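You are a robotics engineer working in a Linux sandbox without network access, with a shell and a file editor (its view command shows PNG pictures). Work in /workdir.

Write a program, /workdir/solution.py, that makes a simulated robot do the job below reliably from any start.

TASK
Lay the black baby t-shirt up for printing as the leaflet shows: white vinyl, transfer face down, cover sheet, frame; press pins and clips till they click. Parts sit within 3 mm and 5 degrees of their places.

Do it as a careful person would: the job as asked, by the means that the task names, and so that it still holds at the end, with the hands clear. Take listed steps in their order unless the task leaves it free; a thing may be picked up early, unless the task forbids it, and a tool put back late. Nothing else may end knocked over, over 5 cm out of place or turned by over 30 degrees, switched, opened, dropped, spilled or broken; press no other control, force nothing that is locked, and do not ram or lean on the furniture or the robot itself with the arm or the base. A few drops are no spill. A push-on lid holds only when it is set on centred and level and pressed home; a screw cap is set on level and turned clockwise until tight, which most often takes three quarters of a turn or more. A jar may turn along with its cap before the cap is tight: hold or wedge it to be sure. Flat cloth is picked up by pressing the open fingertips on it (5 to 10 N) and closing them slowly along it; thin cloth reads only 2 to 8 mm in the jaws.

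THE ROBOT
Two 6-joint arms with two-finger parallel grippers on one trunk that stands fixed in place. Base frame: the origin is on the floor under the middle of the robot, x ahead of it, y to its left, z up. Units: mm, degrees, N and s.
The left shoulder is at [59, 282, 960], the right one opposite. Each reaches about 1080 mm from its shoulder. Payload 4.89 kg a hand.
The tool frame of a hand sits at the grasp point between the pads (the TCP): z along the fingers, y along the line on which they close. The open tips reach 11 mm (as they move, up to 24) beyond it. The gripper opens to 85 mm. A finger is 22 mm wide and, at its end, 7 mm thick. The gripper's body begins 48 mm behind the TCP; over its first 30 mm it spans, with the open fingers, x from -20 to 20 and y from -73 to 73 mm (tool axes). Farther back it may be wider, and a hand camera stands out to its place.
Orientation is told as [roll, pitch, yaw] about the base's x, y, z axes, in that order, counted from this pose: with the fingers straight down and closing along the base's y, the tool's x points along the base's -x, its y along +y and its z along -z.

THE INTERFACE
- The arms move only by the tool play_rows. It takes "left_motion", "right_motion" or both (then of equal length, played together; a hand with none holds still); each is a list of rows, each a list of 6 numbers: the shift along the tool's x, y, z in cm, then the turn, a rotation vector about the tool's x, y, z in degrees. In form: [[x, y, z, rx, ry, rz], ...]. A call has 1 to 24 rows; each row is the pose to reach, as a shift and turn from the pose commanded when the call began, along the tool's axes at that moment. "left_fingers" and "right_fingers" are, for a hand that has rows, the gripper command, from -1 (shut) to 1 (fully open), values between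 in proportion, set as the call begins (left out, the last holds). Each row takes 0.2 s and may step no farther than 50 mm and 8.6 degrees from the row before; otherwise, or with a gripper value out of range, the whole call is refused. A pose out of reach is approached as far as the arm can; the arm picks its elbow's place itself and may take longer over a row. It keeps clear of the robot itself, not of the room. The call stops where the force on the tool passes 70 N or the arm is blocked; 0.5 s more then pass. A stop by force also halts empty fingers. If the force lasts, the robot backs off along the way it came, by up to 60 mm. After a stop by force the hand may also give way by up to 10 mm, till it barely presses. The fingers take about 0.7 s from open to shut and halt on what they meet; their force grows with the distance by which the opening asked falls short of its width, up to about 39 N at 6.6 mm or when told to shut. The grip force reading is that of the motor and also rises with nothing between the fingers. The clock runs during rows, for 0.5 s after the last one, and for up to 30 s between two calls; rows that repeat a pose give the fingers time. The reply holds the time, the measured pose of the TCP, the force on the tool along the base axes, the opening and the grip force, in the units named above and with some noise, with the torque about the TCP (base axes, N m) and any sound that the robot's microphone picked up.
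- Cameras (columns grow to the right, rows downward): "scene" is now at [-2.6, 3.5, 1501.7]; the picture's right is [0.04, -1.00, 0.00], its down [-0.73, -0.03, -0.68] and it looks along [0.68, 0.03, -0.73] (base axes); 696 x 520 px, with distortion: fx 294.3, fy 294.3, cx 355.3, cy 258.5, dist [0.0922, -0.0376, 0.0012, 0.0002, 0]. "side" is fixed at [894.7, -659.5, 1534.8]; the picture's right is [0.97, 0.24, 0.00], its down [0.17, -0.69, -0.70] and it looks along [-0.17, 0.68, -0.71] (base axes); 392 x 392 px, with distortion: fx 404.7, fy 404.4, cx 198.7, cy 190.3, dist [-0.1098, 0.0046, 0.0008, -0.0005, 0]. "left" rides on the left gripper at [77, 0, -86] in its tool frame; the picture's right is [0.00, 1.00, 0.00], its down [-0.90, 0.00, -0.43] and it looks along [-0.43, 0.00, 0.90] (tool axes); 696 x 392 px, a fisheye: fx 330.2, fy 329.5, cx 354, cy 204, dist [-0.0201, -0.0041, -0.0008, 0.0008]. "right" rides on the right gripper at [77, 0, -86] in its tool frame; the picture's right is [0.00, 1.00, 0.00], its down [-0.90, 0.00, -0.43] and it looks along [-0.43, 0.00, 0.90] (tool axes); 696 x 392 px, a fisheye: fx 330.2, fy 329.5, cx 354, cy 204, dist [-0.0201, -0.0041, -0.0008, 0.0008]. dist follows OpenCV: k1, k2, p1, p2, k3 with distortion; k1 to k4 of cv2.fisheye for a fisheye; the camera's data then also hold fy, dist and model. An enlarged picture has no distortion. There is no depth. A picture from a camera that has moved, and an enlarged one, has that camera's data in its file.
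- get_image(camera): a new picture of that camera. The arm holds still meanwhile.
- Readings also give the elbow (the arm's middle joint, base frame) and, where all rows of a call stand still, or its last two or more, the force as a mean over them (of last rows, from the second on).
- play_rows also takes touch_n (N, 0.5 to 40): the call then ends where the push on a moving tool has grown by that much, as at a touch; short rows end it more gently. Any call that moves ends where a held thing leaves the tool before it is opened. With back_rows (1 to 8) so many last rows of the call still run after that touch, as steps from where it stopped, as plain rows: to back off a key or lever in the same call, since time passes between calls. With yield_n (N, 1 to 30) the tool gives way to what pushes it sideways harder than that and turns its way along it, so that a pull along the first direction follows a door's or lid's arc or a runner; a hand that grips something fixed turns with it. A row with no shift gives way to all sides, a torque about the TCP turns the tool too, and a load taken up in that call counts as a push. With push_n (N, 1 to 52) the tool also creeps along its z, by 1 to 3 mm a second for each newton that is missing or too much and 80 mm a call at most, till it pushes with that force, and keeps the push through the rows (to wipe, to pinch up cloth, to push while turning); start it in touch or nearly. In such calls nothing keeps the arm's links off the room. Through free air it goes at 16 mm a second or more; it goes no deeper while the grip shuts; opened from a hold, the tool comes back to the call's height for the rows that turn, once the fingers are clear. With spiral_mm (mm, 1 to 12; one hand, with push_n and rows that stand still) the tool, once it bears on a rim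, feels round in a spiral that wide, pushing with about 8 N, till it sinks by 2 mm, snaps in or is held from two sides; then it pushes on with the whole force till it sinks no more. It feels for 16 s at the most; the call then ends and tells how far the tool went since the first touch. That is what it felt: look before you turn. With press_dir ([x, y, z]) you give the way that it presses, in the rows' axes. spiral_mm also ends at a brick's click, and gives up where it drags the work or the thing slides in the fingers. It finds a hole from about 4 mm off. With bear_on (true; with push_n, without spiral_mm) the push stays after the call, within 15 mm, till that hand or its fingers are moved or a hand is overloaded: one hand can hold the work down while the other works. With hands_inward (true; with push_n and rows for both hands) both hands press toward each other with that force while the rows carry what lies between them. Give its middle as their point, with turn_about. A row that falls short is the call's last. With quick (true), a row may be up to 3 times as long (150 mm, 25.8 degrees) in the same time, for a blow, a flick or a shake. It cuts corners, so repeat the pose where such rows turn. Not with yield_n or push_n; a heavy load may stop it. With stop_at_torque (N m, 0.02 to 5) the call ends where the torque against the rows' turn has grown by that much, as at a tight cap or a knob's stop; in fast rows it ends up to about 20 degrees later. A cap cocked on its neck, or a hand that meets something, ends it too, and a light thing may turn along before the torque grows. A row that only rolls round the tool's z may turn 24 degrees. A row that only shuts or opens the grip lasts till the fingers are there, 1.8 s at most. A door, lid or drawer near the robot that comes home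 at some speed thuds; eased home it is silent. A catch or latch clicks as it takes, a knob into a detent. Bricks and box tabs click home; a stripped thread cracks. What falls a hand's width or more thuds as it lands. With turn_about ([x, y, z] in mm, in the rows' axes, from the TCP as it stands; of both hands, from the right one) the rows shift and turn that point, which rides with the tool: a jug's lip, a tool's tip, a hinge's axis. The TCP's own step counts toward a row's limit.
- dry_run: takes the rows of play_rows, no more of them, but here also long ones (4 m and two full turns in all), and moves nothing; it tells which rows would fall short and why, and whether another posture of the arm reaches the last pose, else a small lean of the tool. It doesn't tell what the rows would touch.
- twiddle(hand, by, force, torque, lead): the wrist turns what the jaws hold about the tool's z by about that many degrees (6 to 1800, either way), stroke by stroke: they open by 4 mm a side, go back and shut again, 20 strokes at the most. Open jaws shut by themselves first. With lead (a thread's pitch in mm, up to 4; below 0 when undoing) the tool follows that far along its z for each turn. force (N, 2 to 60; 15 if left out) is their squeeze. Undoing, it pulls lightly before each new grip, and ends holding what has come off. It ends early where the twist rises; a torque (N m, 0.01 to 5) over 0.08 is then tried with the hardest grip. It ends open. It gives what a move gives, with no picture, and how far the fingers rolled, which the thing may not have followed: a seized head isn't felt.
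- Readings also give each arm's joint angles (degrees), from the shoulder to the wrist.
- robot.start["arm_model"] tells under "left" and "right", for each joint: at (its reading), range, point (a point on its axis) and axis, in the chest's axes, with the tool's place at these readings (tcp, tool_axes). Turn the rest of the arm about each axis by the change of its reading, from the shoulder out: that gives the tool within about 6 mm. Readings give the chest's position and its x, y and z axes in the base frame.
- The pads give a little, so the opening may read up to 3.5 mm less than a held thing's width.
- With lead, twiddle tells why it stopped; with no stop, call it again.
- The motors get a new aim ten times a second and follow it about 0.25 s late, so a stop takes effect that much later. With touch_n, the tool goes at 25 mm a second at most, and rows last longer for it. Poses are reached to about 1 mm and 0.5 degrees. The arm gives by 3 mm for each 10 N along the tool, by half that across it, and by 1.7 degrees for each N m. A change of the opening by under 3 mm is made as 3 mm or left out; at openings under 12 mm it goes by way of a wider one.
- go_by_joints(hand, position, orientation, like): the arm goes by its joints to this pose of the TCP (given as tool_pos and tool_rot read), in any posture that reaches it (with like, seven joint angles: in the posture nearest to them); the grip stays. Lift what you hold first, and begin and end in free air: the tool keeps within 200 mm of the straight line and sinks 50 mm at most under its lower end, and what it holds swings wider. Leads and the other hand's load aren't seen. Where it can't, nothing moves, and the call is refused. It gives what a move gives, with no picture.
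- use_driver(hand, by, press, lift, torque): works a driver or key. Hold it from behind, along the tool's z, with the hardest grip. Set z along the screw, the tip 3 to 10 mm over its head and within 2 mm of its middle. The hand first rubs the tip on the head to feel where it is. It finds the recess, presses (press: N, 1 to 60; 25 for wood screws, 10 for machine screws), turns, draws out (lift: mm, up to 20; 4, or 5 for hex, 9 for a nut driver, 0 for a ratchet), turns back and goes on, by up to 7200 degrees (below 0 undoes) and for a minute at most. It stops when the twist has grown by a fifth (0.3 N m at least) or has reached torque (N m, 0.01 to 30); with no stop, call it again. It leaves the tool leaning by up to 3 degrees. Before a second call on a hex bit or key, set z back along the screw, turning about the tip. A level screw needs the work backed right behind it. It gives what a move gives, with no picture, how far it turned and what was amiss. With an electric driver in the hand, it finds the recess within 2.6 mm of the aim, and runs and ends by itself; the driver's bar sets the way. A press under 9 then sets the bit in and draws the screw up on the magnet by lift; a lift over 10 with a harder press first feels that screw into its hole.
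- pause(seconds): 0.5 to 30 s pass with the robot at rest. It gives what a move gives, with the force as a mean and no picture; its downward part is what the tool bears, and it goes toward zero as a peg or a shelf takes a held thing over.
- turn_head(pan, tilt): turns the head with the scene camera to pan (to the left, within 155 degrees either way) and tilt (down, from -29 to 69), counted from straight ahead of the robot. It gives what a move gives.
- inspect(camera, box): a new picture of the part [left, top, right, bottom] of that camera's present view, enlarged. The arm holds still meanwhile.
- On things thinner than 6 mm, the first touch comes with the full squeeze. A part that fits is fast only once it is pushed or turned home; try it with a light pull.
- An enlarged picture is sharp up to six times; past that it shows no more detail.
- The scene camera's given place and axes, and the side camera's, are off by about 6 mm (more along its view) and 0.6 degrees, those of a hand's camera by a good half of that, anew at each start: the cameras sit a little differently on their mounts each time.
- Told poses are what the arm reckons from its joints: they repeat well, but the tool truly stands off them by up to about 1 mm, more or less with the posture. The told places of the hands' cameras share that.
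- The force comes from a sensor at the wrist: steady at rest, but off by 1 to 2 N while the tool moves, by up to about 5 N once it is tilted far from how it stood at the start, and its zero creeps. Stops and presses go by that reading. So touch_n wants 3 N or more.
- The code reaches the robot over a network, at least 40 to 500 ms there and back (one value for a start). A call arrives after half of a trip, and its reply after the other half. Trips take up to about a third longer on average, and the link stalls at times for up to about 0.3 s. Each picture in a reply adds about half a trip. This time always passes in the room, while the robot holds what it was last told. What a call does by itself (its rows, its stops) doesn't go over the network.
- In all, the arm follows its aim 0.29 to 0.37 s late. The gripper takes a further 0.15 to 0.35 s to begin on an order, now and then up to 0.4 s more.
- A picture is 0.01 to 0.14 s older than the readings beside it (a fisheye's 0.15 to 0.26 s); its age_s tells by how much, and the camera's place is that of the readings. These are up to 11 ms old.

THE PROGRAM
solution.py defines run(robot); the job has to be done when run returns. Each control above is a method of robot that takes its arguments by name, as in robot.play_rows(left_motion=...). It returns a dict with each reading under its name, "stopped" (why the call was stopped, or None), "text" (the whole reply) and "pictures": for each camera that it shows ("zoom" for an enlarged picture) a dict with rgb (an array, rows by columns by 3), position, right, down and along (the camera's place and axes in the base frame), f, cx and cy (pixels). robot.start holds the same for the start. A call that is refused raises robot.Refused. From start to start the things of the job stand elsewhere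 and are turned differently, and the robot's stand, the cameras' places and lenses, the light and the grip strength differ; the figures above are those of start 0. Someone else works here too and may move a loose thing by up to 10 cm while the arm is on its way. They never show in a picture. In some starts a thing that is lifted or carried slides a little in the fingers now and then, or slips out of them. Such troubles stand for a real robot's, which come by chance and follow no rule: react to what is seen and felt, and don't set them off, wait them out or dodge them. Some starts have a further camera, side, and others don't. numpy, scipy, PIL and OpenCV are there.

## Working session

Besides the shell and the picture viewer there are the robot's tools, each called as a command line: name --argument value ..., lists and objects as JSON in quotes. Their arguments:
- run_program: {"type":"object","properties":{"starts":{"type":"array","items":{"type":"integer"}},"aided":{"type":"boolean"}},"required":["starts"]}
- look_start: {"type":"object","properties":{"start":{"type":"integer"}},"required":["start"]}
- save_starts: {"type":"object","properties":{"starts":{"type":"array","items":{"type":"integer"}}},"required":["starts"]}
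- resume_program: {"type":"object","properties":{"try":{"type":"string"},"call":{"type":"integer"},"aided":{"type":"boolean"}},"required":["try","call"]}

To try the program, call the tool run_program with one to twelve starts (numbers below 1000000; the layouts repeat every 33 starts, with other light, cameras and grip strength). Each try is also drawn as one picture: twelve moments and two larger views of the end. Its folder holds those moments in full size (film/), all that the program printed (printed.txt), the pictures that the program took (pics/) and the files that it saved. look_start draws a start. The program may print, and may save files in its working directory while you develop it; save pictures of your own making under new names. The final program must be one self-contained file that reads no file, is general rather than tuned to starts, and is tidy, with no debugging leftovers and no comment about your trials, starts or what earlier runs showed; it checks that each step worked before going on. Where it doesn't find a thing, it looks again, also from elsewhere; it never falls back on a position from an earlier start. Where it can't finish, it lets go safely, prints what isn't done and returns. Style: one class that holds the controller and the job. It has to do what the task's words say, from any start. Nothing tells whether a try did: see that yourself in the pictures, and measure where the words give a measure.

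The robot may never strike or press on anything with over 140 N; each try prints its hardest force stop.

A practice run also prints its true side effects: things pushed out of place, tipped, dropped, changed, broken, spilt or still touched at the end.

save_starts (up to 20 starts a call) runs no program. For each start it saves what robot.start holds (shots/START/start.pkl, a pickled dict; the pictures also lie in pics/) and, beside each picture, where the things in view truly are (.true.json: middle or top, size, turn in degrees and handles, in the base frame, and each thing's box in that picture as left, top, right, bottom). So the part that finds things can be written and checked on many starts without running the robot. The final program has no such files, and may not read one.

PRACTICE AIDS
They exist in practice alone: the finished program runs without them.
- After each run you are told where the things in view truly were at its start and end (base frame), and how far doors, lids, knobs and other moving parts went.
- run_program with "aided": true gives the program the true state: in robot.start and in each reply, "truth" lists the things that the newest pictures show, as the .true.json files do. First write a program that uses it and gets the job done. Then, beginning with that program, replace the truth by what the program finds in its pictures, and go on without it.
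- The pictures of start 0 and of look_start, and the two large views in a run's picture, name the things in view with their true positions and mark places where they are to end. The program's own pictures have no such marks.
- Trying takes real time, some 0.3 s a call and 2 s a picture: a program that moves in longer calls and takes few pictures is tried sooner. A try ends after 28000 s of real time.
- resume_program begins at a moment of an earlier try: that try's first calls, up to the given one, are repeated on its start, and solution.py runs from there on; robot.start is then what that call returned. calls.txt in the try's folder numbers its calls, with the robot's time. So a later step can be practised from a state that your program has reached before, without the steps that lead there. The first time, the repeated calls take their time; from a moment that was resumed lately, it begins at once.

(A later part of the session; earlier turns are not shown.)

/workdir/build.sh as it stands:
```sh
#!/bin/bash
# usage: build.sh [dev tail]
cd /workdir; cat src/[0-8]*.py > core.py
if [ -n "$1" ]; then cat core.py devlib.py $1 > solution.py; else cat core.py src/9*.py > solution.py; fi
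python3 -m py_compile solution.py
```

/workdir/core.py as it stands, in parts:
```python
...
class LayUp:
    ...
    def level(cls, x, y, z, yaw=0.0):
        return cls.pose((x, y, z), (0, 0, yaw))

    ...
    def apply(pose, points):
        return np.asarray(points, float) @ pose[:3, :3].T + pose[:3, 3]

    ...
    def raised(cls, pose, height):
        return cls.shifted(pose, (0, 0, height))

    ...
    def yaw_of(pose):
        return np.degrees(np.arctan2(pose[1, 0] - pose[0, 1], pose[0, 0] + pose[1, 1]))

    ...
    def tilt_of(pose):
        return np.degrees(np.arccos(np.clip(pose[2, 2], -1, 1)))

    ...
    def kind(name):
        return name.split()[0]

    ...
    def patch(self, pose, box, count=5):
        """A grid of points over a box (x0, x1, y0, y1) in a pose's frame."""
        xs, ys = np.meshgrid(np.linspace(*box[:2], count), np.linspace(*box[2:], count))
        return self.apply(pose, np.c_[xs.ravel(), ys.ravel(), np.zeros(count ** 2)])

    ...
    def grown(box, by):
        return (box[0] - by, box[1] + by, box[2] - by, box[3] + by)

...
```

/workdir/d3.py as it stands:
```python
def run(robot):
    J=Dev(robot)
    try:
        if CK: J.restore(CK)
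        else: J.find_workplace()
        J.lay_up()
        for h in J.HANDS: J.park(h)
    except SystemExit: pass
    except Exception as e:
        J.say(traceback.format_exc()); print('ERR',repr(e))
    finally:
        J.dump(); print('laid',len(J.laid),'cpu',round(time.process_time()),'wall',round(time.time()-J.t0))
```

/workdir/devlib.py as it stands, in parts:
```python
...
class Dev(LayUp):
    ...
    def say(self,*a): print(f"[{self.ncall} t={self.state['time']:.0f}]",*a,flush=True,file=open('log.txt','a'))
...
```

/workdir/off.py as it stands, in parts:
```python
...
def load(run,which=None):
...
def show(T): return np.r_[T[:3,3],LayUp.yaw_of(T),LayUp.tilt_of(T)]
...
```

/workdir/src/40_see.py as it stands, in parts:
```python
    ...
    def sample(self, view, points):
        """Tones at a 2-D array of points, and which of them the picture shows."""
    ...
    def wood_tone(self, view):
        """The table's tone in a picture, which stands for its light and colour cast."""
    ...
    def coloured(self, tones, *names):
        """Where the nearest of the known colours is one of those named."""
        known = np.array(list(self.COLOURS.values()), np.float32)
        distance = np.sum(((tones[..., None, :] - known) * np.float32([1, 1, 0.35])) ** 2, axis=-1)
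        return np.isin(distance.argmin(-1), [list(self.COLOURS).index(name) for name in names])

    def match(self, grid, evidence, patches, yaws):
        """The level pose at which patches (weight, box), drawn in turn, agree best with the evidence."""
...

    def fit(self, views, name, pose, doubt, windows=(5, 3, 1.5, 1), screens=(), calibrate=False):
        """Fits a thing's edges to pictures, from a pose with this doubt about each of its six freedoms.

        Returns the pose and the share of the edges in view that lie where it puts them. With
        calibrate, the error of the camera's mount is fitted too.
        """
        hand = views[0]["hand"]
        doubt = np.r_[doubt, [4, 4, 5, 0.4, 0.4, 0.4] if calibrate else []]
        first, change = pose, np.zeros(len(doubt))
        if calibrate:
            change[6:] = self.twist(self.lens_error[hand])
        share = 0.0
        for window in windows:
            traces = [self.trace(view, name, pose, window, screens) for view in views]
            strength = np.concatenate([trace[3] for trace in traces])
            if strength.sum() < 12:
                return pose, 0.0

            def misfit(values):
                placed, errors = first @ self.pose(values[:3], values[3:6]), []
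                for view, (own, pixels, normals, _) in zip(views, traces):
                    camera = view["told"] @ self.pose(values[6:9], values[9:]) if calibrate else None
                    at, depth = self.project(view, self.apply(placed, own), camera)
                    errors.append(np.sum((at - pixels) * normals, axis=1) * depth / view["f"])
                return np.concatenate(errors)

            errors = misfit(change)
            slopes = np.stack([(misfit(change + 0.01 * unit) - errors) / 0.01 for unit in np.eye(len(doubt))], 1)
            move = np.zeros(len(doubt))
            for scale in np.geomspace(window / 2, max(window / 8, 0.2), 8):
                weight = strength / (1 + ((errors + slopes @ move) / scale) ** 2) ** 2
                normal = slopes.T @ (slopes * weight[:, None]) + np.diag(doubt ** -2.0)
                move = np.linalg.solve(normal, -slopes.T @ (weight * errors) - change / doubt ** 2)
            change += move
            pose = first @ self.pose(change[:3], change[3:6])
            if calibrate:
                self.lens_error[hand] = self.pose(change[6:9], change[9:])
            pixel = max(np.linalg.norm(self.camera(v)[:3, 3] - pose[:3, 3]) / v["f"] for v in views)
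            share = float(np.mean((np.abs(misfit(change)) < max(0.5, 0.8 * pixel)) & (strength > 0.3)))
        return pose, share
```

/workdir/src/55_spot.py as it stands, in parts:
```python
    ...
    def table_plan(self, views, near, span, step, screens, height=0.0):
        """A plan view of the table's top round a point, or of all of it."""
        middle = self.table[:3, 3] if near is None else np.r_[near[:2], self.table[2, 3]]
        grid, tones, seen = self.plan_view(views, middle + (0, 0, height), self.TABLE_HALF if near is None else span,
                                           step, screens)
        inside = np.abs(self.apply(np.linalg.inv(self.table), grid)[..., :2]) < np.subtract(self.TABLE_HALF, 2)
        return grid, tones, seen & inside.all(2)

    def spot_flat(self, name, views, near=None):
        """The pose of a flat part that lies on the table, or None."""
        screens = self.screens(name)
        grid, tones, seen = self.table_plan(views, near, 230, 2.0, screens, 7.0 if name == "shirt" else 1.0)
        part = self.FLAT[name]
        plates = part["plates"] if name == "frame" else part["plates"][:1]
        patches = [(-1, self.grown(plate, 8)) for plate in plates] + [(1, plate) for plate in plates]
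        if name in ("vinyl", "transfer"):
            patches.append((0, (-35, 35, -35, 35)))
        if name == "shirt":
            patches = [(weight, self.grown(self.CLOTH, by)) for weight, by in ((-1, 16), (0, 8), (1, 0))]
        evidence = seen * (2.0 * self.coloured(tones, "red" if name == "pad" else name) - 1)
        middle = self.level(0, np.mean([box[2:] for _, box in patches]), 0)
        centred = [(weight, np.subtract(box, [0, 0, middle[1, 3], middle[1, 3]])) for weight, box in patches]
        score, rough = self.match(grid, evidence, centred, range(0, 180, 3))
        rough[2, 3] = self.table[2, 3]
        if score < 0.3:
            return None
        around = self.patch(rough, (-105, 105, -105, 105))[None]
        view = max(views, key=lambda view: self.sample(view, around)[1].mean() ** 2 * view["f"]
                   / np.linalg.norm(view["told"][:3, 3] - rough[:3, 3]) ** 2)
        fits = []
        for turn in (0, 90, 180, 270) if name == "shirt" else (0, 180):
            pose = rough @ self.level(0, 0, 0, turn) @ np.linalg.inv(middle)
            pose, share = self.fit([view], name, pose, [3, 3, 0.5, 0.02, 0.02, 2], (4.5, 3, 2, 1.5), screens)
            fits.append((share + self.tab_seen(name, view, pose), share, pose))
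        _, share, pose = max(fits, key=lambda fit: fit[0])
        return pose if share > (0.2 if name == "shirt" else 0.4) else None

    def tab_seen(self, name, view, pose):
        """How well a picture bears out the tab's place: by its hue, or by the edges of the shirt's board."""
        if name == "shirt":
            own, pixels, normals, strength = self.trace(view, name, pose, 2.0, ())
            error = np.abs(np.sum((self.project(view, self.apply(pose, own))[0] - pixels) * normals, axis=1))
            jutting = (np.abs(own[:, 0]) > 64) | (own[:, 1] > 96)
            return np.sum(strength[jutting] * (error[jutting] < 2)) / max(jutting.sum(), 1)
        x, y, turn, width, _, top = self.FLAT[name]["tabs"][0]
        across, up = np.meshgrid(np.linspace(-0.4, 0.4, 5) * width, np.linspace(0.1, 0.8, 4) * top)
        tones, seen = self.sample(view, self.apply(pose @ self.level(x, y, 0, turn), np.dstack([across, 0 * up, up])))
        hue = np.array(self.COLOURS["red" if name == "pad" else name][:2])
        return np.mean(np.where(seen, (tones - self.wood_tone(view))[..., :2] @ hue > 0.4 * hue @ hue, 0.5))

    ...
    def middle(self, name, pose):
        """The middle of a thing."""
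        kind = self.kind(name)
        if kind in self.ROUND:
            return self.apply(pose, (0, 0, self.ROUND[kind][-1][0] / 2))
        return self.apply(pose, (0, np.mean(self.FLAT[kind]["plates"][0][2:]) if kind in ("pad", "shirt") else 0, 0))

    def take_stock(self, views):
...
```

```bash
cd /workdir && cp -r src src_bak1 && python3 - <<'E'
def sub(f,a,b):
    s=open(f).read(); assert s.count(a)==1,(f,a,s.count(a)); open(f,'w').write(s.replace(a,b))
def between(f,a,b,new):
    s=open(f).read(); i=s.index(a); j=s.index(b,i) if b else len(s); open(f,'w').write(s[:i]+new+s[j:])
# fit: freedoms in given axes
f='src/40_see.py'
sub(f,'''screens=(), calibrate=False):
        """Fits a thing's edges to pictures, from a pose with this doubt about each of its six freedoms.

        Returns the pose and the share of the edges in view that lie where it puts them. With
        calibrate, the error of the camera's mount is fitted too.
        """
        hand = views[0]["hand"]
        doubt = np.r_[doubt, [4, 4, 5, 0.4, 0.4, 0.4] if calibrate else []]
        first, change = pose, np.zeros(len(doubt))
''','''screens=(), axes=None, calibrate=False):
        """Fits a thing's edges to pictures, from a pose with this doubt about each of its six freedoms.

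        These are counted in the given axes, else in level ones at the thing's middle. Returns the
        pose and the share of the edges in view that lie where it puts them. With calibrate, the
        error of the camera's mount is fitted too.
        """
        hand = views[0]["hand"]
        doubt = np.r_[doubt, [4, 4, 5, 0.4, 0.4, 0.4] if calibrate else []]
        axes = self.level(*self.middle(name, pose)) if axes is None else axes
        first, change = np.linalg.inv(axes) @ pose, np.zeros(len(doubt))
''')
sub(f,"placed, errors = first @ self.pose(values[:3], values[3:6]), []","placed, errors = axes @ self.pose(values[:3], values[3:6]) @ first, []")
sub(f,"pose = first @ self.pose(change[:3], change[3:6])","pose = axes @ self.pose(change[:3], change[3:6]) @ first")
f='src/55_spot.py'
between(f,"    def spot_flat(","    def tab_seen(",'''    def colour_evidence(self, name, tones):
        """1 where tones have a flat part's colour, else -1."""
        return np.float32(2 * self.coloured(tones, "red" if name == "pad" else name) - 1)

    def flat_guesses(self, name, views, near, screens, height):
        """How well a flat part's shape in its colour matches a plan view, and the poses that this suggests."""
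        grid, tones, seen = self.table_plan(views, near, 230, 2.0, screens, height)
        part = self.FLAT[name]
        plates = part["plates"] if name == "frame" else part["plates"][:1]
        patches = [(-1, self.grown(plate, 8)) for plate in plates] + [(1, plate) for plate in plates]
        if name in ("vinyl", "transfer"):
            patches.append((0, (-35, 35, -35, 35)))
        if name == "shirt":
            patches = [(weight, self.grown(self.CLOTH, by)) for weight, by in ((-1, 16), (0, 8), (1, 0))]
        middle = np.mean([box[2:] for _, box in patches])
        centred = [(weight, np.subtract(box, [0, 0, middle, middle])) for weight, box in patches]
        score, rough = self.match(grid, seen * self.colour_evidence(name, tones), centred, range(0, 180, 3))
        turns = {"shirt": (0, 90, 180, 270), "frame": (0,)}.get(name, (0, 180))
        return score, [rough @ self.level(0, 0, 0, turn) @ self.level(0, -middle, 0) for turn in turns]

    def best_views(self, views, pose, count):
        """The pictures that show the place of a flat part best."""
        around = self.patch(pose, (-105, 105, -105, 105))[None]
        return sorted(views, key=lambda view: -self.sample(view, around)[1].mean() ** 2 * view["f"]
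                      / np.linalg.norm(view["told"][:3, 3] - pose[:3, 3]) ** 2)[:count]

    def spot_flat(self, name, views, near=None):
        """The pose of a flat part that lies on the table, or None."""
        screens, height = self.screens(name), 7.0 if name == "shirt" else 1.0
        score, guesses = self.flat_guesses(name, views, near, screens, height)
        if score < 0.3:
            return None
        views = self.best_views(views, guesses[0], 1)
        fits = [self.fit(views, name, self.raised(guess, -height), [3, 3, 0.5, 0.02, 0.02, 2], (4.5, 3, 2, 1.5), screens)
                for guess in guesses]
        pose, share = max(fits, key=lambda fit: fit[1] + self.tab_seen(name, views[0], fit[0]))
        return pose if share > (0.2 if name == "shirt" else 0.4) else None

    def seek_flat(self, name, views, near=None):
        """The pose of a flat part that may lie aslant and on other things, or None."""
        score, guesses = max((self.flat_guesses(name, [view], near, self.furniture, height)
                              for view in views for height in (5.0, 35.0)), key=lambda guess: guess[0])
        if score < 0.25:
            return None
        views = self.best_views(views, guesses[0], 3)
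        stains = [dict(view, tones=self.colour_evidence(name, view["tones"] - self.wood_tone(view))) for view in views]
        fits = [self.fit(views, name, self.sift(stains, name, guess), [3, 3, 3, 3, 3, 2], (5, 3, 2, 1.2, 1), self.furniture)
                for guess in guesses]
        pose, share = max(fits, key=lambda fit: fit[1] + np.mean([self.tab_seen(name, view, fit[0]) for view in views]))
        self.say("seek", name, round(score, 2), [round(fit[1], 2) for fit in fits], self.show(pose))
        if self.tilt_of(pose) < 1.5 and pose[2, 3] < self.table[2, 3] + 1.5:
            pose = self.level(*pose[:2, 3], self.table[2, 3], self.yaw_of(pose))
        return pose if share > 0.35 else None

    def sift(self, stains, name, pose):
        """Narrows random poses round a rough one down to where a flat part's outline encloses its colour."""
        part = self.FLAT[name]
        rim = self.rim(part["plates"], (), 7.0)
        offsets = np.array([-7, -2.5, 2.5, 7])
        points = (rim[:, None, :2] + offsets[:, None] * rim[:, None, 2:]).reshape(-1, 2)
        points, signs = np.c_[points, np.full(len(points), part["thick"])], np.tile(-np.sign(offsets), len(rim))
        random = np.random.default_rng(0)
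        mean, spread = np.zeros(6), np.diag([10, 10, 16, 11, 11, 6.0]) ** 2
        for _ in range(14):
            moves = random.multivariate_normal(mean, spread, 300)
            turns = Rotation.from_rotvec(moves[:, 3:], degrees=True).as_matrix()
            placed = self.apply(pose, points @ turns.transpose(0, 2, 1) + moves[:, None, :3])
            scores = sum(np.prod(self.sample(stain, placed), axis=0) @ signs for stain in stains)
            scores -= np.maximum(self.table[2, 3] - 4 - placed[..., 2], 0).sum(1)
            best = moves[np.argsort(-scores)[:30]]
            mean, spread = best.mean(0), 0.7 * np.cov(best.T) + 0.3 * spread
        return pose @ self.pose(mean[:3], mean[3:])

''')
sub(f,'''        return self.apply(pose, (0, np.mean(self.FLAT[kind]["plates"][0][2:]) if kind in ("pad", "shirt") else 0, 0))
''','''        return self.apply(pose, (0, np.mean(self.FLAT[kind]["plates"][0][2:]) if kind in ("pad", "shirt") else 0, 0))
''')
E
./build.sh d3.py; cat > t8.py <<'E'
from off import *
import sys,time,itertools
NM={'silicone pad':'pad','black baby t-shirt':'shirt','white vinyl sheet':'vinyl','sunrise transfer card':'transfer','brown cover sheet':'cover','hold-down frame':'frame','pin block':'block','register pin':'pin','push clip':'clip'}
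def centre(J,name,pose):
    k=J.kind(name)
    if k in J.ROUND: return J.middle(name,pose)
    return J.apply(pose,(0,{'pad':24.5,'shirt':28.5,'frame':0}.get(k,-10),max(t[5] for t in J.FLAT[k]['tabs'])/2))
def cases(runs):
    for r in runs:
        J,V=load(r,lambda v:'drop' in v); J.say=lambda *a:print('     ',*a); J.show=lambda p:show(p).round()
        for name,g in itertools.groupby([v for v in V if 'drop' in v],key=lambda v:v['drop'][0]):
            g=list(g); J.things=dict(g[0]['things']); yield r,J,name,g
if __name__=='__main__':
  for r,J,name,g in cases([f'030_start{s}' for s in (69,72,75,77)]):
    t=time.time(); near=g[0]['drop'][1][:3,3]; J.things[name]=g[0]['drop'][1]
    p=J.seek_flat(name,g[:2],near); tr=[x for v in g for x in v['truth'] if NM.get(x['name'])==name][0]
    print(r,name,None if p is None else ((tr['centre']-centre(J,name,p)).round(1),tr['tilt'],round(J.tilt_of(p)),tr['yaw'],round(J.yaw_of(p))),round(time.time()-t,1))
E
python3 t8.py
```

```text
      seek frame 0.67 [0.74] [943. 143. 732.  83.  11.]
030_start69 frame (array([0.2, 0.4, 0.8]), 11, 11, -96.0, 83) 1.8
      seek cover 0.71 [0.76, 0.9] [757. -61. 751. -90.  22.]
030_start69 cover (array([ 0.5, -0.2,  0. ]), 22, 22, -90.0, -90) 1.9
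      seek pad 0.93 [0.66, 0.77] [806. 376. 726. -95.   4.]
030_start69 pad (array([ 0.4,  0. , -0.2]), 5, 4, -95.0, -95) 1.4
      seek transfer 0.86 [0.64, 0.74] [846. 108. 763. -55.  12.]
030_start69 transfer (array([ 0.7,  0.7, -1.2]), 11, 12, -54.0, -55) 1.5
      seek frame 0.76 [0.69] [ 771. -122.  762.   50.   20.]
030_start72 frame (array([ 1. , -1.5,  0.1]), 20, 20, -130.0, 50) 1.5
      seek transfer 0.85 [0.56, 0.71] [ 889. -256.  721.  -89.    1.]
030_start72 transfer (array([ 0.1, -1.4,  0.2]), 1, 0, -89.0, -89) 1.3
      seek vinyl 0.72 [0.59, 0.72] [ 855. -253.  733. -112.   15.]
030_start72 vinyl (array([ 0.4, -1.6, -0.1]), 15, 15, -112.0, -112) 1.7
      seek cover 0.31 [0.15, 0.16] [ 574. -134.  739.   -2.   16.]
030_start72 cover None 1.7
030_start75 cover None 0.7
      seek frame 0.73 [0.84] [796. -51. 763.  57.  11.]
030_start75 frame (array([-0.3,  0.2, -0.7]), 11, 11, -123.0, 57) 2.0
      seek transfer 0.84 [0.73, 0.87] [851. -75. 762. -64.  12.]
030_start75 transfer (array([-0.2,  0.5, -2.5]), 12, 12, -63.0, -64) 1.3
      seek vinyl 0.59 [0.68, 0.8] [ 731. -110.  774.  141.   18.]
030_start75 vinyl (array([-12.7, -16.6,  -3.2]), 18, 18, -39.0, 141) 1.8
      seek transfer 0.85 [0.78, 0.9] [ 842. -259.  722. -101.    1.]
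030_start77 transfer (array([ 0.5, -0. , -0.4]), 1, 0, -101.0, -101) 1.4
      seek pad 0.93 [0.69, 0.76] [673. 210. 723. -78.   0.]
030_start77 pad (array([ 0.8,  1.1, -2.6]), 0, 0, -78.0, -78) 1.3
      seek vinyl 0.85 [0.76, 0.91] [ 811. -288.  737.  -92.   14.]
030_start77 vinyl (array([ 0.1,  0.5, -0.5]), 15, 14, -91.0, -92) 1.5
      seek frame 0.7 [0.8] [822. -89. 742. 102.  14.]
030_start77 frame (array([ 0.2,  0.6, -0.3]), 14, 14, -79.0, 102) 1.4
```

```bash
cd /workdir && ls && wc -l src/*.py && cat build.sh && cat src/00_head.py src/10_math.py src/20_body.py
```

```text
__pycache__
base0.py
build.sh
cal0.py
cal1.py
ck.py
col.py
core.py
d0.pkl
d1.py
d2.py
d3.py
d4.py
d5.py
d6.py
devlib.py
dims.py
geo.py
lay.py
le0.pkl
lg.sh
mm.py
mont.py
off.py
pics
runs
shots
sl.py
solution.py
src
src_bak1
start0
t1.py
t2.py
t3.py
t4.py
t5.py
t6.py
t7.py
t8.py
truths.py
v
   109 src/00_head.py
    76 src/10_math.py
   173 src/20_body.py
   175 src/30_move.py
   314 src/40_see.py
   146 src/50_find.py
   233 src/55_spot.py
   355 src/60_plan.py
   370 src/70_skills.py
  1951 total
#!/bin/bash
# usage: build.sh [dev tail]
cd /workdir; cat src/[0-8]*.py > core.py
if [ -n "$1" ]; then cat core.py devlib.py $1 > solution.py; else cat core.py src/9*.py > solution.py; fi
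python3 -m py_compile solution.py
"""Lay a baby t-shirt up on its printing platen, step by step as the leaflet shows.

Lengths are in mm and angles in degrees; a pose is a 4 x 4 matrix. The platen's own frame lies on
its top face midway between the two pin holes, with y toward the collar end. Each flat part's frame
lies on its underside, so that it coincides with the platen's in plan once the part is laid.
"""
import collections
import functools
import itertools
import re

import cv2
import numpy as np
from scipy.spatial import cKDTree
from scipy.spatial.transform import Rotation


class LayUp:
    """Controller and job."""

    # ---- The robot.
    HANDS = ("left", "right")
    SIDE = {"left": 1, "right": -1}
    DOWN = np.diag([-1.0, 1.0, -1.0, 1.0])
    LENS = np.array([[0, -0.9026, -0.4305, 77], [1, 0, 0, 0], [0, -0.4305, 0.9026, -86], [0, 0, 0, 1]])
    SHOULDER = (60.0, 420.0, 960.0)
    UPPER_ARM, FOREARM, WRIST_ASIDE, WRIST_AHEAD, WRIST_TO_TCP = 425.0, 392.0, 134.0, 100.0, 242.0
    STRETCH_LIMIT, ROLL_LIMIT = 811.0, 168.0

    # ---- The workplace: boxes (x0, x1, y0, y1, z0, z1) about the middle of the work table's top.
    TABLE_HEIGHT = 720.0
    TABLE_FROM_PLATEN = (0.0, 108.0, 0.0, 90.0)
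    TABLE_HALF = (300.0, 349.0)
    CUPBOARD = [(-305, 320, 347, 1100, 147, 186), (-295, 320, 358, 1100, -720, 150)]
    NEIGHBOURS = [(5, 135, 385, 500, 180, 214), (165, 260, 405, 535, 180, 410),
                  (-85, 320, -1100, -349, -30, 22), (-20, 230, -620, -408, 20, 140),
                  (305, 400, -1100, 1100, -720, 900)]
    LEAFLET = dict(foot=166.0, y=(-322.0, 102.0), lean=20.0, length=310.0)

    # ---- The platen and the parts.
    PLATEN_HEIGHT = 22.0
    PLATEN = (-102, 102, -70, 106)
    PIN_HOLES = ((-73.0, 0.0), (73.0, 0.0))
    POSTS = ((-92.0, -43.0), (92.0, -43.0), (-92.0, 43.0), (92.0, 43.0))
    POST_TOP, PIN_TOP = 36.0, 36.0
    PIN_LENGTH, PIN_STUB = 47.0, 11.0
    CLIP_RADIUS, CLIP_HEIGHT = 8.0, 18.0
    # plates: (x0, x1, y0, y1); holes: (x, y, r); tabs: (x, y, turn, width, gauge, top); seat: over the platen.
    FLAT = {
        "pad": dict(plates=((-62, 62, -57, 93), (26, 52, 93, 106)), thick=4.0, holes=(),
                    tabs=((39, 104.5, 0, 26, 3.0, 23.5),), seat=1.2),
        "shirt": dict(plates=((-62, 62, -56.5, 93.5), (-84, 84, -15.5, 15.5), (-18, 18, 93.5, 114)), thick=2.5,
                      holes=((-73, 0, 4.5), (73, 0, 4.5)), tabs=((0, 112.5, 0, 36, 3.0, 30),), seat=7.5),
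        "vinyl": dict(plates=((-83, 83, -48, 48), (-59, -31, -68, -48)), thick=0.8,
                      holes=((-73, 0, 4.6), (73, 0, 4.6)), tabs=((-45, -67.4, 0, 28, 1.2, 19),), seat=20.0),
        "transfer": dict(plates=((-83, 83, -48, 48), (-14, 14, -68, -48)), thick=0.8,
                         holes=((-73, 0, 4.6), (73, 0, 4.6)), tabs=((0, -67.4, 0, 28, 1.2, 19),), seat=21.0),
        "cover": dict(plates=((-83, 83, -48, 48), (31, 59, -68, -48)), thick=0.8,
                      holes=((-73, 0, 4.6), (73, 0, 4.6)), tabs=((45, -67.4, 0, 28, 1.2, 19),), seat=22.0),
        "frame": dict(plates=((-101, -80, -52, 52), (80, 101, -52, 52), (-80, 80, -52, -36), (-80, 80, 36, 52)),
                      thick=2.0, holes=tuple((x, y, 3.4) for x, y in POSTS),
                      tabs=((-99.5, 0, 90, 30, 3.0, 23), (99.5, 0, 90, 30, 3.0, 23)), seat=23.0),
    }
    PAD_SQUASH = 0.165  # by this share the soft pad shortens between the fingers
    CLOTH = (-56, 56, -50, 79, 0, 12)
    PARTS = ("pad", "pin 1", "pin 2", "shirt", "vinyl", "transfer", "cover", "frame",
             "clip 1", "clip 2", "clip 3", "clip 4")
    # Round parts, as (height, radius) from the lower end.
    ROUND = {"pin": ((0, 4), (11, 4), (11, 6.5), (16, 6.5), (16, 4), (43.5, 4), (47, 1.7)),
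             "clip": ((0, 8), (16.3, 8), (18, 6.4))}
    PIN_PATCHES = ((-1, (-29, 29, -9, 9)), (0, (-25, 25, -6, 6)), (1, (-23, 23, -3.5, 3.5)))
    BLOCK, BLOCK_HOLES = (-40, 40, -18, 18, 0, 14), ((-22.0, 0, 4.7), (22.0, 0, 4.7))
    CLIP_SEAT = 27.0
    HOVER, DRAG_STEP = 50.0, 90.0
    MARGINS = (1.2, 0.2)  # the room that the fingers are given: as a rule, and where nothing else will do
    SEARCH = ((0, 0), (1.3, 0), (-1.3, 0), (0, 1.3), (0, -1.3), (2, 2), (-2, 2), (-2, -2), (2, -2))
    # A hold: the tool's pose in the thing's frame, the opening to come with and the width held.
    Hold = collections.namedtuple("Hold", "cost hand grip opening width")
    # A move: "lay" a part in its place, "shift" it on the table or "drag" it; out clears the platen first.
    Move = collections.namedtuple("Move", "how hold goal out")
    # Tones are log(red / green), log(blue / green) and log brightness; COLOURS are less the table's.
    WOOD = (0.25, -0.42, 4.8)
    COLOURS = {"table": (0.0, 0.0, 0.0), "shade": (0.02, 0.0, -0.5), "red": (0.72, -0.04, -0.45),
               "shirt": (-0.17, 0.33, -1.25), "platen": (-0.18, 0.35, -0.5), "vinyl": (-0.33, 0.42, 0.15),
               "transfer": (-0.16, 0.29, 0.42), "cover": (0.23, -0.2, -0.48), "frame": (-0.68, 0.8, -0.6)}

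    class Setback(Exception):
        """A step went wrong and may be tried again."""

    class Astray(Setback):
        """A setback after which the parts have to be sought anew."""

    def __init__(self, robot):
        self.robot = robot
        self.state = dict(robot.start)
        self.lenses = {hand: {key: robot.start["pictures"][hand][key] for key in ("f", "cx", "cy")}
                       for hand in self.HANDS}
        self.lens_error = {hand: np.eye(4) for hand in (*self.HANDS, "scene")}
        self.wood = {}
        self.platen = {}
        self.table = None
        self.furniture = None
        self.things = {}
        self.laid = []
        self.held = None
        self.heard = ""
        self.failed = []
        self.margin = self.MARGINS[0]

    # ------------------------------------------------------------------ poses

    @staticmethod
    def pose(shift=(0, 0, 0), turn=(0, 0, 0)):
        """The pose with this position and rotation vector."""
        result = np.eye(4)
        result[:3, :3] = cv2.Rodrigues(np.radians(np.asarray(turn, float)))[0]
        result[:3, 3] = shift
        return result

    @classmethod
    def level(cls, x, y, z, yaw=0.0):
        return cls.pose((x, y, z), (0, 0, yaw))

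    @staticmethod
    def apply(pose, points):
        return np.asarray(points, float) @ pose[:3, :3].T + pose[:3, 3]

    @staticmethod
    def shifted(pose, shift):
        """The pose moved along the base axes."""
        result = pose.copy()
        result[:3, 3] += shift
        return result

    @classmethod
    def raised(cls, pose, height):
        return cls.shifted(pose, (0, 0, height))

    @staticmethod
    def twist(pose):
        """Position and rotation vector of a pose, as six numbers."""
        return np.r_[pose[:3, 3], Rotation.from_matrix(pose[:3, :3]).as_rotvec(degrees=True)]

    @staticmethod
    def yaw_of(pose):
        return np.degrees(np.arctan2(pose[1, 0] - pose[0, 1], pose[0, 0] + pose[1, 1]))

    @staticmethod
    def tilt_of(pose):
        return np.degrees(np.arccos(np.clip(pose[2, 2], -1, 1)))

    @classmethod
    def tool_pose(cls, tips, yaw, lean=0.0, roll=0.0, opening=0.0):
        """The tool pose with the fingertips at a point; lean > 0 lifts the camera's side."""
        result = cls.level(*tips, yaw) @ cls.pose(turn=(roll, lean, 0)) @ cls.DOWN
        return result @ cls.pose((0, 0, -cls.tip_reach(opening)))

    @staticmethod
    def tip_reach(opening):
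        """How far the fingertips stand beyond the TCP."""
        return np.sqrt(57.5 ** 2 - (opening / 2 - 5.7) ** 2) - 33.0

    @classmethod
    def blend(cls, start, end, long_way=False, step=12.0):
        """Poses from start (left out) to end; the yaw and the lean within it change evenly."""
        parts = []
        for pose in (start, end):
            upright = pose @ cls.DOWN
            yaw = cls.yaw_of(upright)
            parts.append((yaw, cls.twist(cls.level(0, 0, 0, -yaw) @ upright)[3:]))
        (yaw, lean), (end_yaw, end_lean) = parts
        turn = (end_yaw - yaw + 180) % 360 - 180
        if long_way:
            turn -= 360 * np.sign(turn)
        shift = end[:3, 3] - start[:3, 3]
        angle = abs(turn) + np.linalg.norm(end_lean - lean)
        count = int(max(1, np.ceil(np.linalg.norm(shift) / step), np.ceil(angle * 3 / step)))
        share = np.arange(1, count + 1)[:, None] / count
        turns = (Rotation.from_rotvec((yaw + turn * share) * [0, 0, 1], degrees=True)
                 * Rotation.from_rotvec(lean + (end_lean - lean) * share, degrees=True))
        poses = np.tile(np.eye(4), (count, 1, 1))
        poses[:, :3, :3] = turns.as_matrix() @ cls.DOWN[:3, :3]
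        poses[:, :3, 3] = start[:3, 3] + shift * share
        return poses

    # ------------------------------------------------------------------ the robot's body and the room

    def arm(self, hand, poses):
        """The arm's posture at tool poses: its spare stretch, its wrist's roll and bend, and its joints' places."""
        side = self.SIDE[hand]
        base = np.multiply(self.SHOULDER, (1, side, 1))
        along = poses[:, :3, 2]
        wrist = poses[:, :3, 3] - self.WRIST_TO_TCP * along
        to_wrist = wrist - base
        spread = np.maximum(np.hypot(to_wrist[:, 0], to_wrist[:, 1]), self.WRIST_ASIDE)
        pan = np.arctan2(to_wrist[:, 1], to_wrist[:, 0]) + side * np.arcsin(self.WRIST_ASIDE / spread)
        out = np.stack([np.cos(pan), np.sin(pan), 0 * pan], 1)
        across = np.cross([0, 0, 1.0], out)
        ahead = np.cross(along, across)
        bend = np.linalg.norm(ahead, axis=1)
        ahead /= np.maximum(bend, 1e-9)[:, None]
        knuckle = wrist - self.WRIST_AHEAD * ahead
        far, high = np.sum((knuckle - base) * out, 1), knuckle[:, 2] - base[2]
        stretch = np.hypot(far, high)
        cosine = (self.UPPER_ARM ** 2 + stretch ** 2 - self.FOREARM ** 2) / (2 * self.UPPER_ARM * stretch)
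        rise = np.arctan2(high, far) + np.arccos(np.clip(cosine, -1, 1))
        elbow = base + self.UPPER_ARM * (np.cos(rise)[:, None] * out + np.sin(rise)[:, None] * [0, 0, 1])
        roll = np.degrees(np.arctan2(-np.sum(poses[:, :3, 1] * ahead, 1), -np.sum(poses[:, :3, 0] * ahead, 1)))
        return self.STRETCH_LIMIT - stretch, roll, bend, (base, elbow, knuckle, wrist, -side * across)

    def links(self, hand, poses):
        """Balls (x, y, z, r) along the arm's links at tool poses."""
        base, elbow, knuckle, wrist, inward = self.arm(hand, poses)[3]
        along = poses[:, :3, 2]
        links = [((base + elbow) / 2 + 138 * inward, elbow + 138 * inward, 3, 58),
                 (elbow + 138 * inward, elbow - 10 * inward, 3, 62),
                 (elbow + 7 * inward, knuckle - 127 * inward, 11, 62),
                 (knuckle - 147 * inward, knuckle - 90 * inward, 3, 62),
                 (knuckle - 90 * inward, knuckle, 3, 50),
                 (knuckle, wrist + 0.1 * (wrist - knuckle), 4, 48),
                 (wrist - 20 * along, wrist + 90 * along, 5, 45)]
        return np.stack([np.c_[a + (b - a) * share, np.full(len(a), radius)]
                         for a, b, count, radius in links for share in np.linspace(0, 1, count)], 1)

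    def reach(self, hand, poses):
        """Spare stretch at each pose; below 0 where the arm can't take it."""
        spare, roll, bend, _ = self.arm(hand, np.asarray(poses))
        return np.where((np.abs(roll) > self.ROLL_LIMIT) | (bend < 0.4) | (spare > 560), -100.0, spare)

    @classmethod
    @functools.cache
    def gripper(cls, opening):
        """Balls (x, y, z, r) that fill the gripper, in the tool frame."""
        half, tip = opening / 2, cls.tip_reach(opening)
        crank = np.array([57 + 5 * opening / 85, -65 - 24 * opening / 85])
        balls = []
        for s in (-1, 1):
            balls += [(x, s * (half + y), tip - 1, 1) for x in (-10, 0, 10) for y in (1, 6.5)]
            balls += [(x, s * (half + 3.8), tip - z, 3.8) for x in (-7.4, 0, 7.4) for z in range(4, 38, 5)]
            balls += [(x, s * (half + 8), tip - z, 4.5) for x in (-4, 4) for z in range(11, 40, 7)]
            balls += [(x, s * (half + y), tip - z, 8) for x in (-7, 7) for y, z in ((8, 44), (17, 48))]
            for share in np.linspace(0, 1, 5):
                y, z = np.array([half + 25.5, tip - 51]) * (1 - share) + crank * share
                balls += [(x, s * y, z, 8.5) for x in (-8, 8)]
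                y, z = np.array([half + 7.5, tip - 54]) * (1 - share) + np.array([13, -72]) * share
                balls += [(x, s * y, z, 7.5) for x in (-12.5, 0, 12.5)]
            balls += [(0, s * 20, -72, 23), (0, s * 45, -78, 12)]
        balls += [(0, 0, z, 39) for z in (-98, -116, -134)]
        balls += [(81, 0, -94, 22), (58, 0, -108, 9)]
        balls += [(-40, y, z, 15) for y in (-6, 6) for z in (-80, -98)]
        return np.array(balls, float)

    @staticmethod
    def solids(pose, boxes, rounding=0.0):
        """Rows of (turn 9, middle 3, half size 3, rounding in plan) for boxes given in a pose's frame."""
        boxes = np.asarray(boxes, float).reshape(-1, 3, 2)
        middles = boxes.mean(2) @ pose[:3, :3].T + pose[:3, 3]
        turns = np.tile(pose[:3, :3].ravel(), (len(boxes), 1))
        return np.c_[turns, middles, np.ptp(boxes, axis=2) / 2, np.full(len(boxes), rounding)]

    @classmethod
    def rod(cls, pose, x, y, radius, bottom, top):
        return cls.solids(pose, [(x - radius, x + radius, y - radius, y + radius, bottom, top)], radius)

    @staticmethod
    def gaps(balls, solids):
        """Distance from each ball (any leading shape) to the nearest solid."""
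        flat = balls.reshape(-1, 4)
        nearest = np.full(len(flat), 200.0)
        low, high = flat[:, :3].min(0) - 100, flat[:, :3].max(0) + 100
        for row in solids:
            turn, middle, half, rounding = row[:9].reshape(3, 3), row[9:12], row[12:15], row[15]
            extent = np.abs(turn) @ half
            if np.any(middle + extent < low) or np.any(middle - extent > high):
                continue
            q = np.abs((flat[:, :3] - middle) @ turn) - half
            qx, qy = q[:, 0] + rounding, q[:, 1] + rounding
            plan = np.hypot(np.maximum(qx, 0), np.maximum(qy, 0)) + np.minimum(np.maximum(qx, qy), 0) - rounding
            gap = np.hypot(np.maximum(plan, 0), np.maximum(q[:, 2], 0)) + np.minimum(np.maximum(plan, q[:, 2]), 0)
            nearest = np.minimum(nearest, gap - flat[:, 3])
        return nearest.reshape(balls.shape[:-1])

    @staticmethod
    def carried(poses, balls):
        """Balls given in the tool frame, at each of the poses."""
        points = np.einsum("nij,kj->nki", poses[:, :3, :3], balls[:, :3]) + poses[:, None, :3, 3]
        return np.dstack([points, np.tile(balls[:, 3], (len(poses), 1))])

    def set_table(self, table):
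        """Places the furniture round the work table."""
        self.table = table
        leaf = self.LEAFLET
        foot = table @ self.pose((leaf["foot"], 0, 0), (0, leaf["lean"], 0))
        self.furniture = np.vstack([self.solids(table, self.CUPBOARD + self.NEIGHBOURS),
                                    self.solids(foot, [(0, 150, *leaf["y"], 0, leaf["length"])])])

    @staticmethod
    def kind(name):
        return name.split()[0]

    def shape(self, name, pose):
        """The solids of one thing. A pin's or clip's frame has z along it, from its lower end."""
        kind = self.kind(name)
        if kind == "pin":
            return np.vstack([self.rod(pose, 0, 0, 4, 0, self.PIN_LENGTH),
                              self.rod(pose, 0, 0, 6.5, self.PIN_STUB, self.PIN_STUB + 5)])
        if kind == "clip":
            return self.rod(pose, 0, 0, self.CLIP_RADIUS, 0, self.CLIP_HEIGHT)
        if kind == "block":
            return self.solids(pose, [self.BLOCK])
        if kind == "platen":
            return np.vstack([self.solids(pose, [(*self.PLATEN, -self.PLATEN_HEIGHT, 0)])]
                             + [self.rod(pose, x, y, 4.5, 0, self.POST_TOP) for x, y in self.POSTS])
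        part = self.FLAT[kind]
        rows = [self.solids(pose, [(*plate, 0, part["thick"]) for plate in part["plates"]]
                            + [self.CLOTH] * (kind == "shirt"))]
        for x, y, turn, width, gauge, top in part["tabs"]:
            rows.append(self.solids(pose @ self.level(x, y, 0, turn),
                                    [(-width / 2, width / 2, -gauge / 2, gauge / 2, 0, top)]))
        return np.vstack(rows)

    def clutter(self, *without):
        """The solids of everything on the table but the named things."""
        rows = [self.shape(name, pose) for name, pose in self.things.items() if name not in without]
        return np.vstack(rows + [np.zeros((0, 16))])

    def filling(self, name, step=10.0):
        """Small balls over the faces of a thing, in its own frame."""
        balls = []
        for row in self.shape(name, np.eye(4)):
            half, rounding = row[12:15], row[15]
            inner = half - [rounding, rounding, min(rounding, half[2])]
            grid = np.meshgrid(*[np.linspace(-h, h, int(np.ceil(2 * h / step)) + 1) for h in inner])
            points = np.stack(grid, -1).reshape(-1, 3) @ row[:9].reshape(3, 3).T + row[9:12]
            balls.append(np.c_[points, np.full(len(points), rounding)])
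        return np.vstack(balls)

    def room(self, hand, poses, opening, clutter=None, load=None):
        """Least gap at each pose between arm, gripper or load and the room; below 0 if out of reach."""
        poses = np.asarray(poses)
        result = np.where(self.reach(hand, poses) < 0, -100.0, 100.0)
        able = result > 0
        if self.furniture is None or not able.any():
            return result
        hand_balls = self.gripper(opening)
        balls = self.carried(poses[able], hand_balls if load is None else np.vstack([hand_balls, load]))
        links = self.links(hand, poses[able])
        top = self.table[2, 3]
        bulky = np.flatnonzero(hand_balls[:, 3] > 5)
        least = [self.gaps(balls, self.furniture).min(1) - 2,
                 self.gaps(links, self.furniture).min(1) - 6,
                 (links[..., 2] - links[..., 3]).min(1) - top - 70,
                 (balls[:, bulky, 2] - balls[:, bulky, 3]).min(1) - top - 4]
        if clutter is not None:
            least.append(self.gaps(balls, clutter).min(1))
        result[able] = np.min(least, axis=0)
        return result
```

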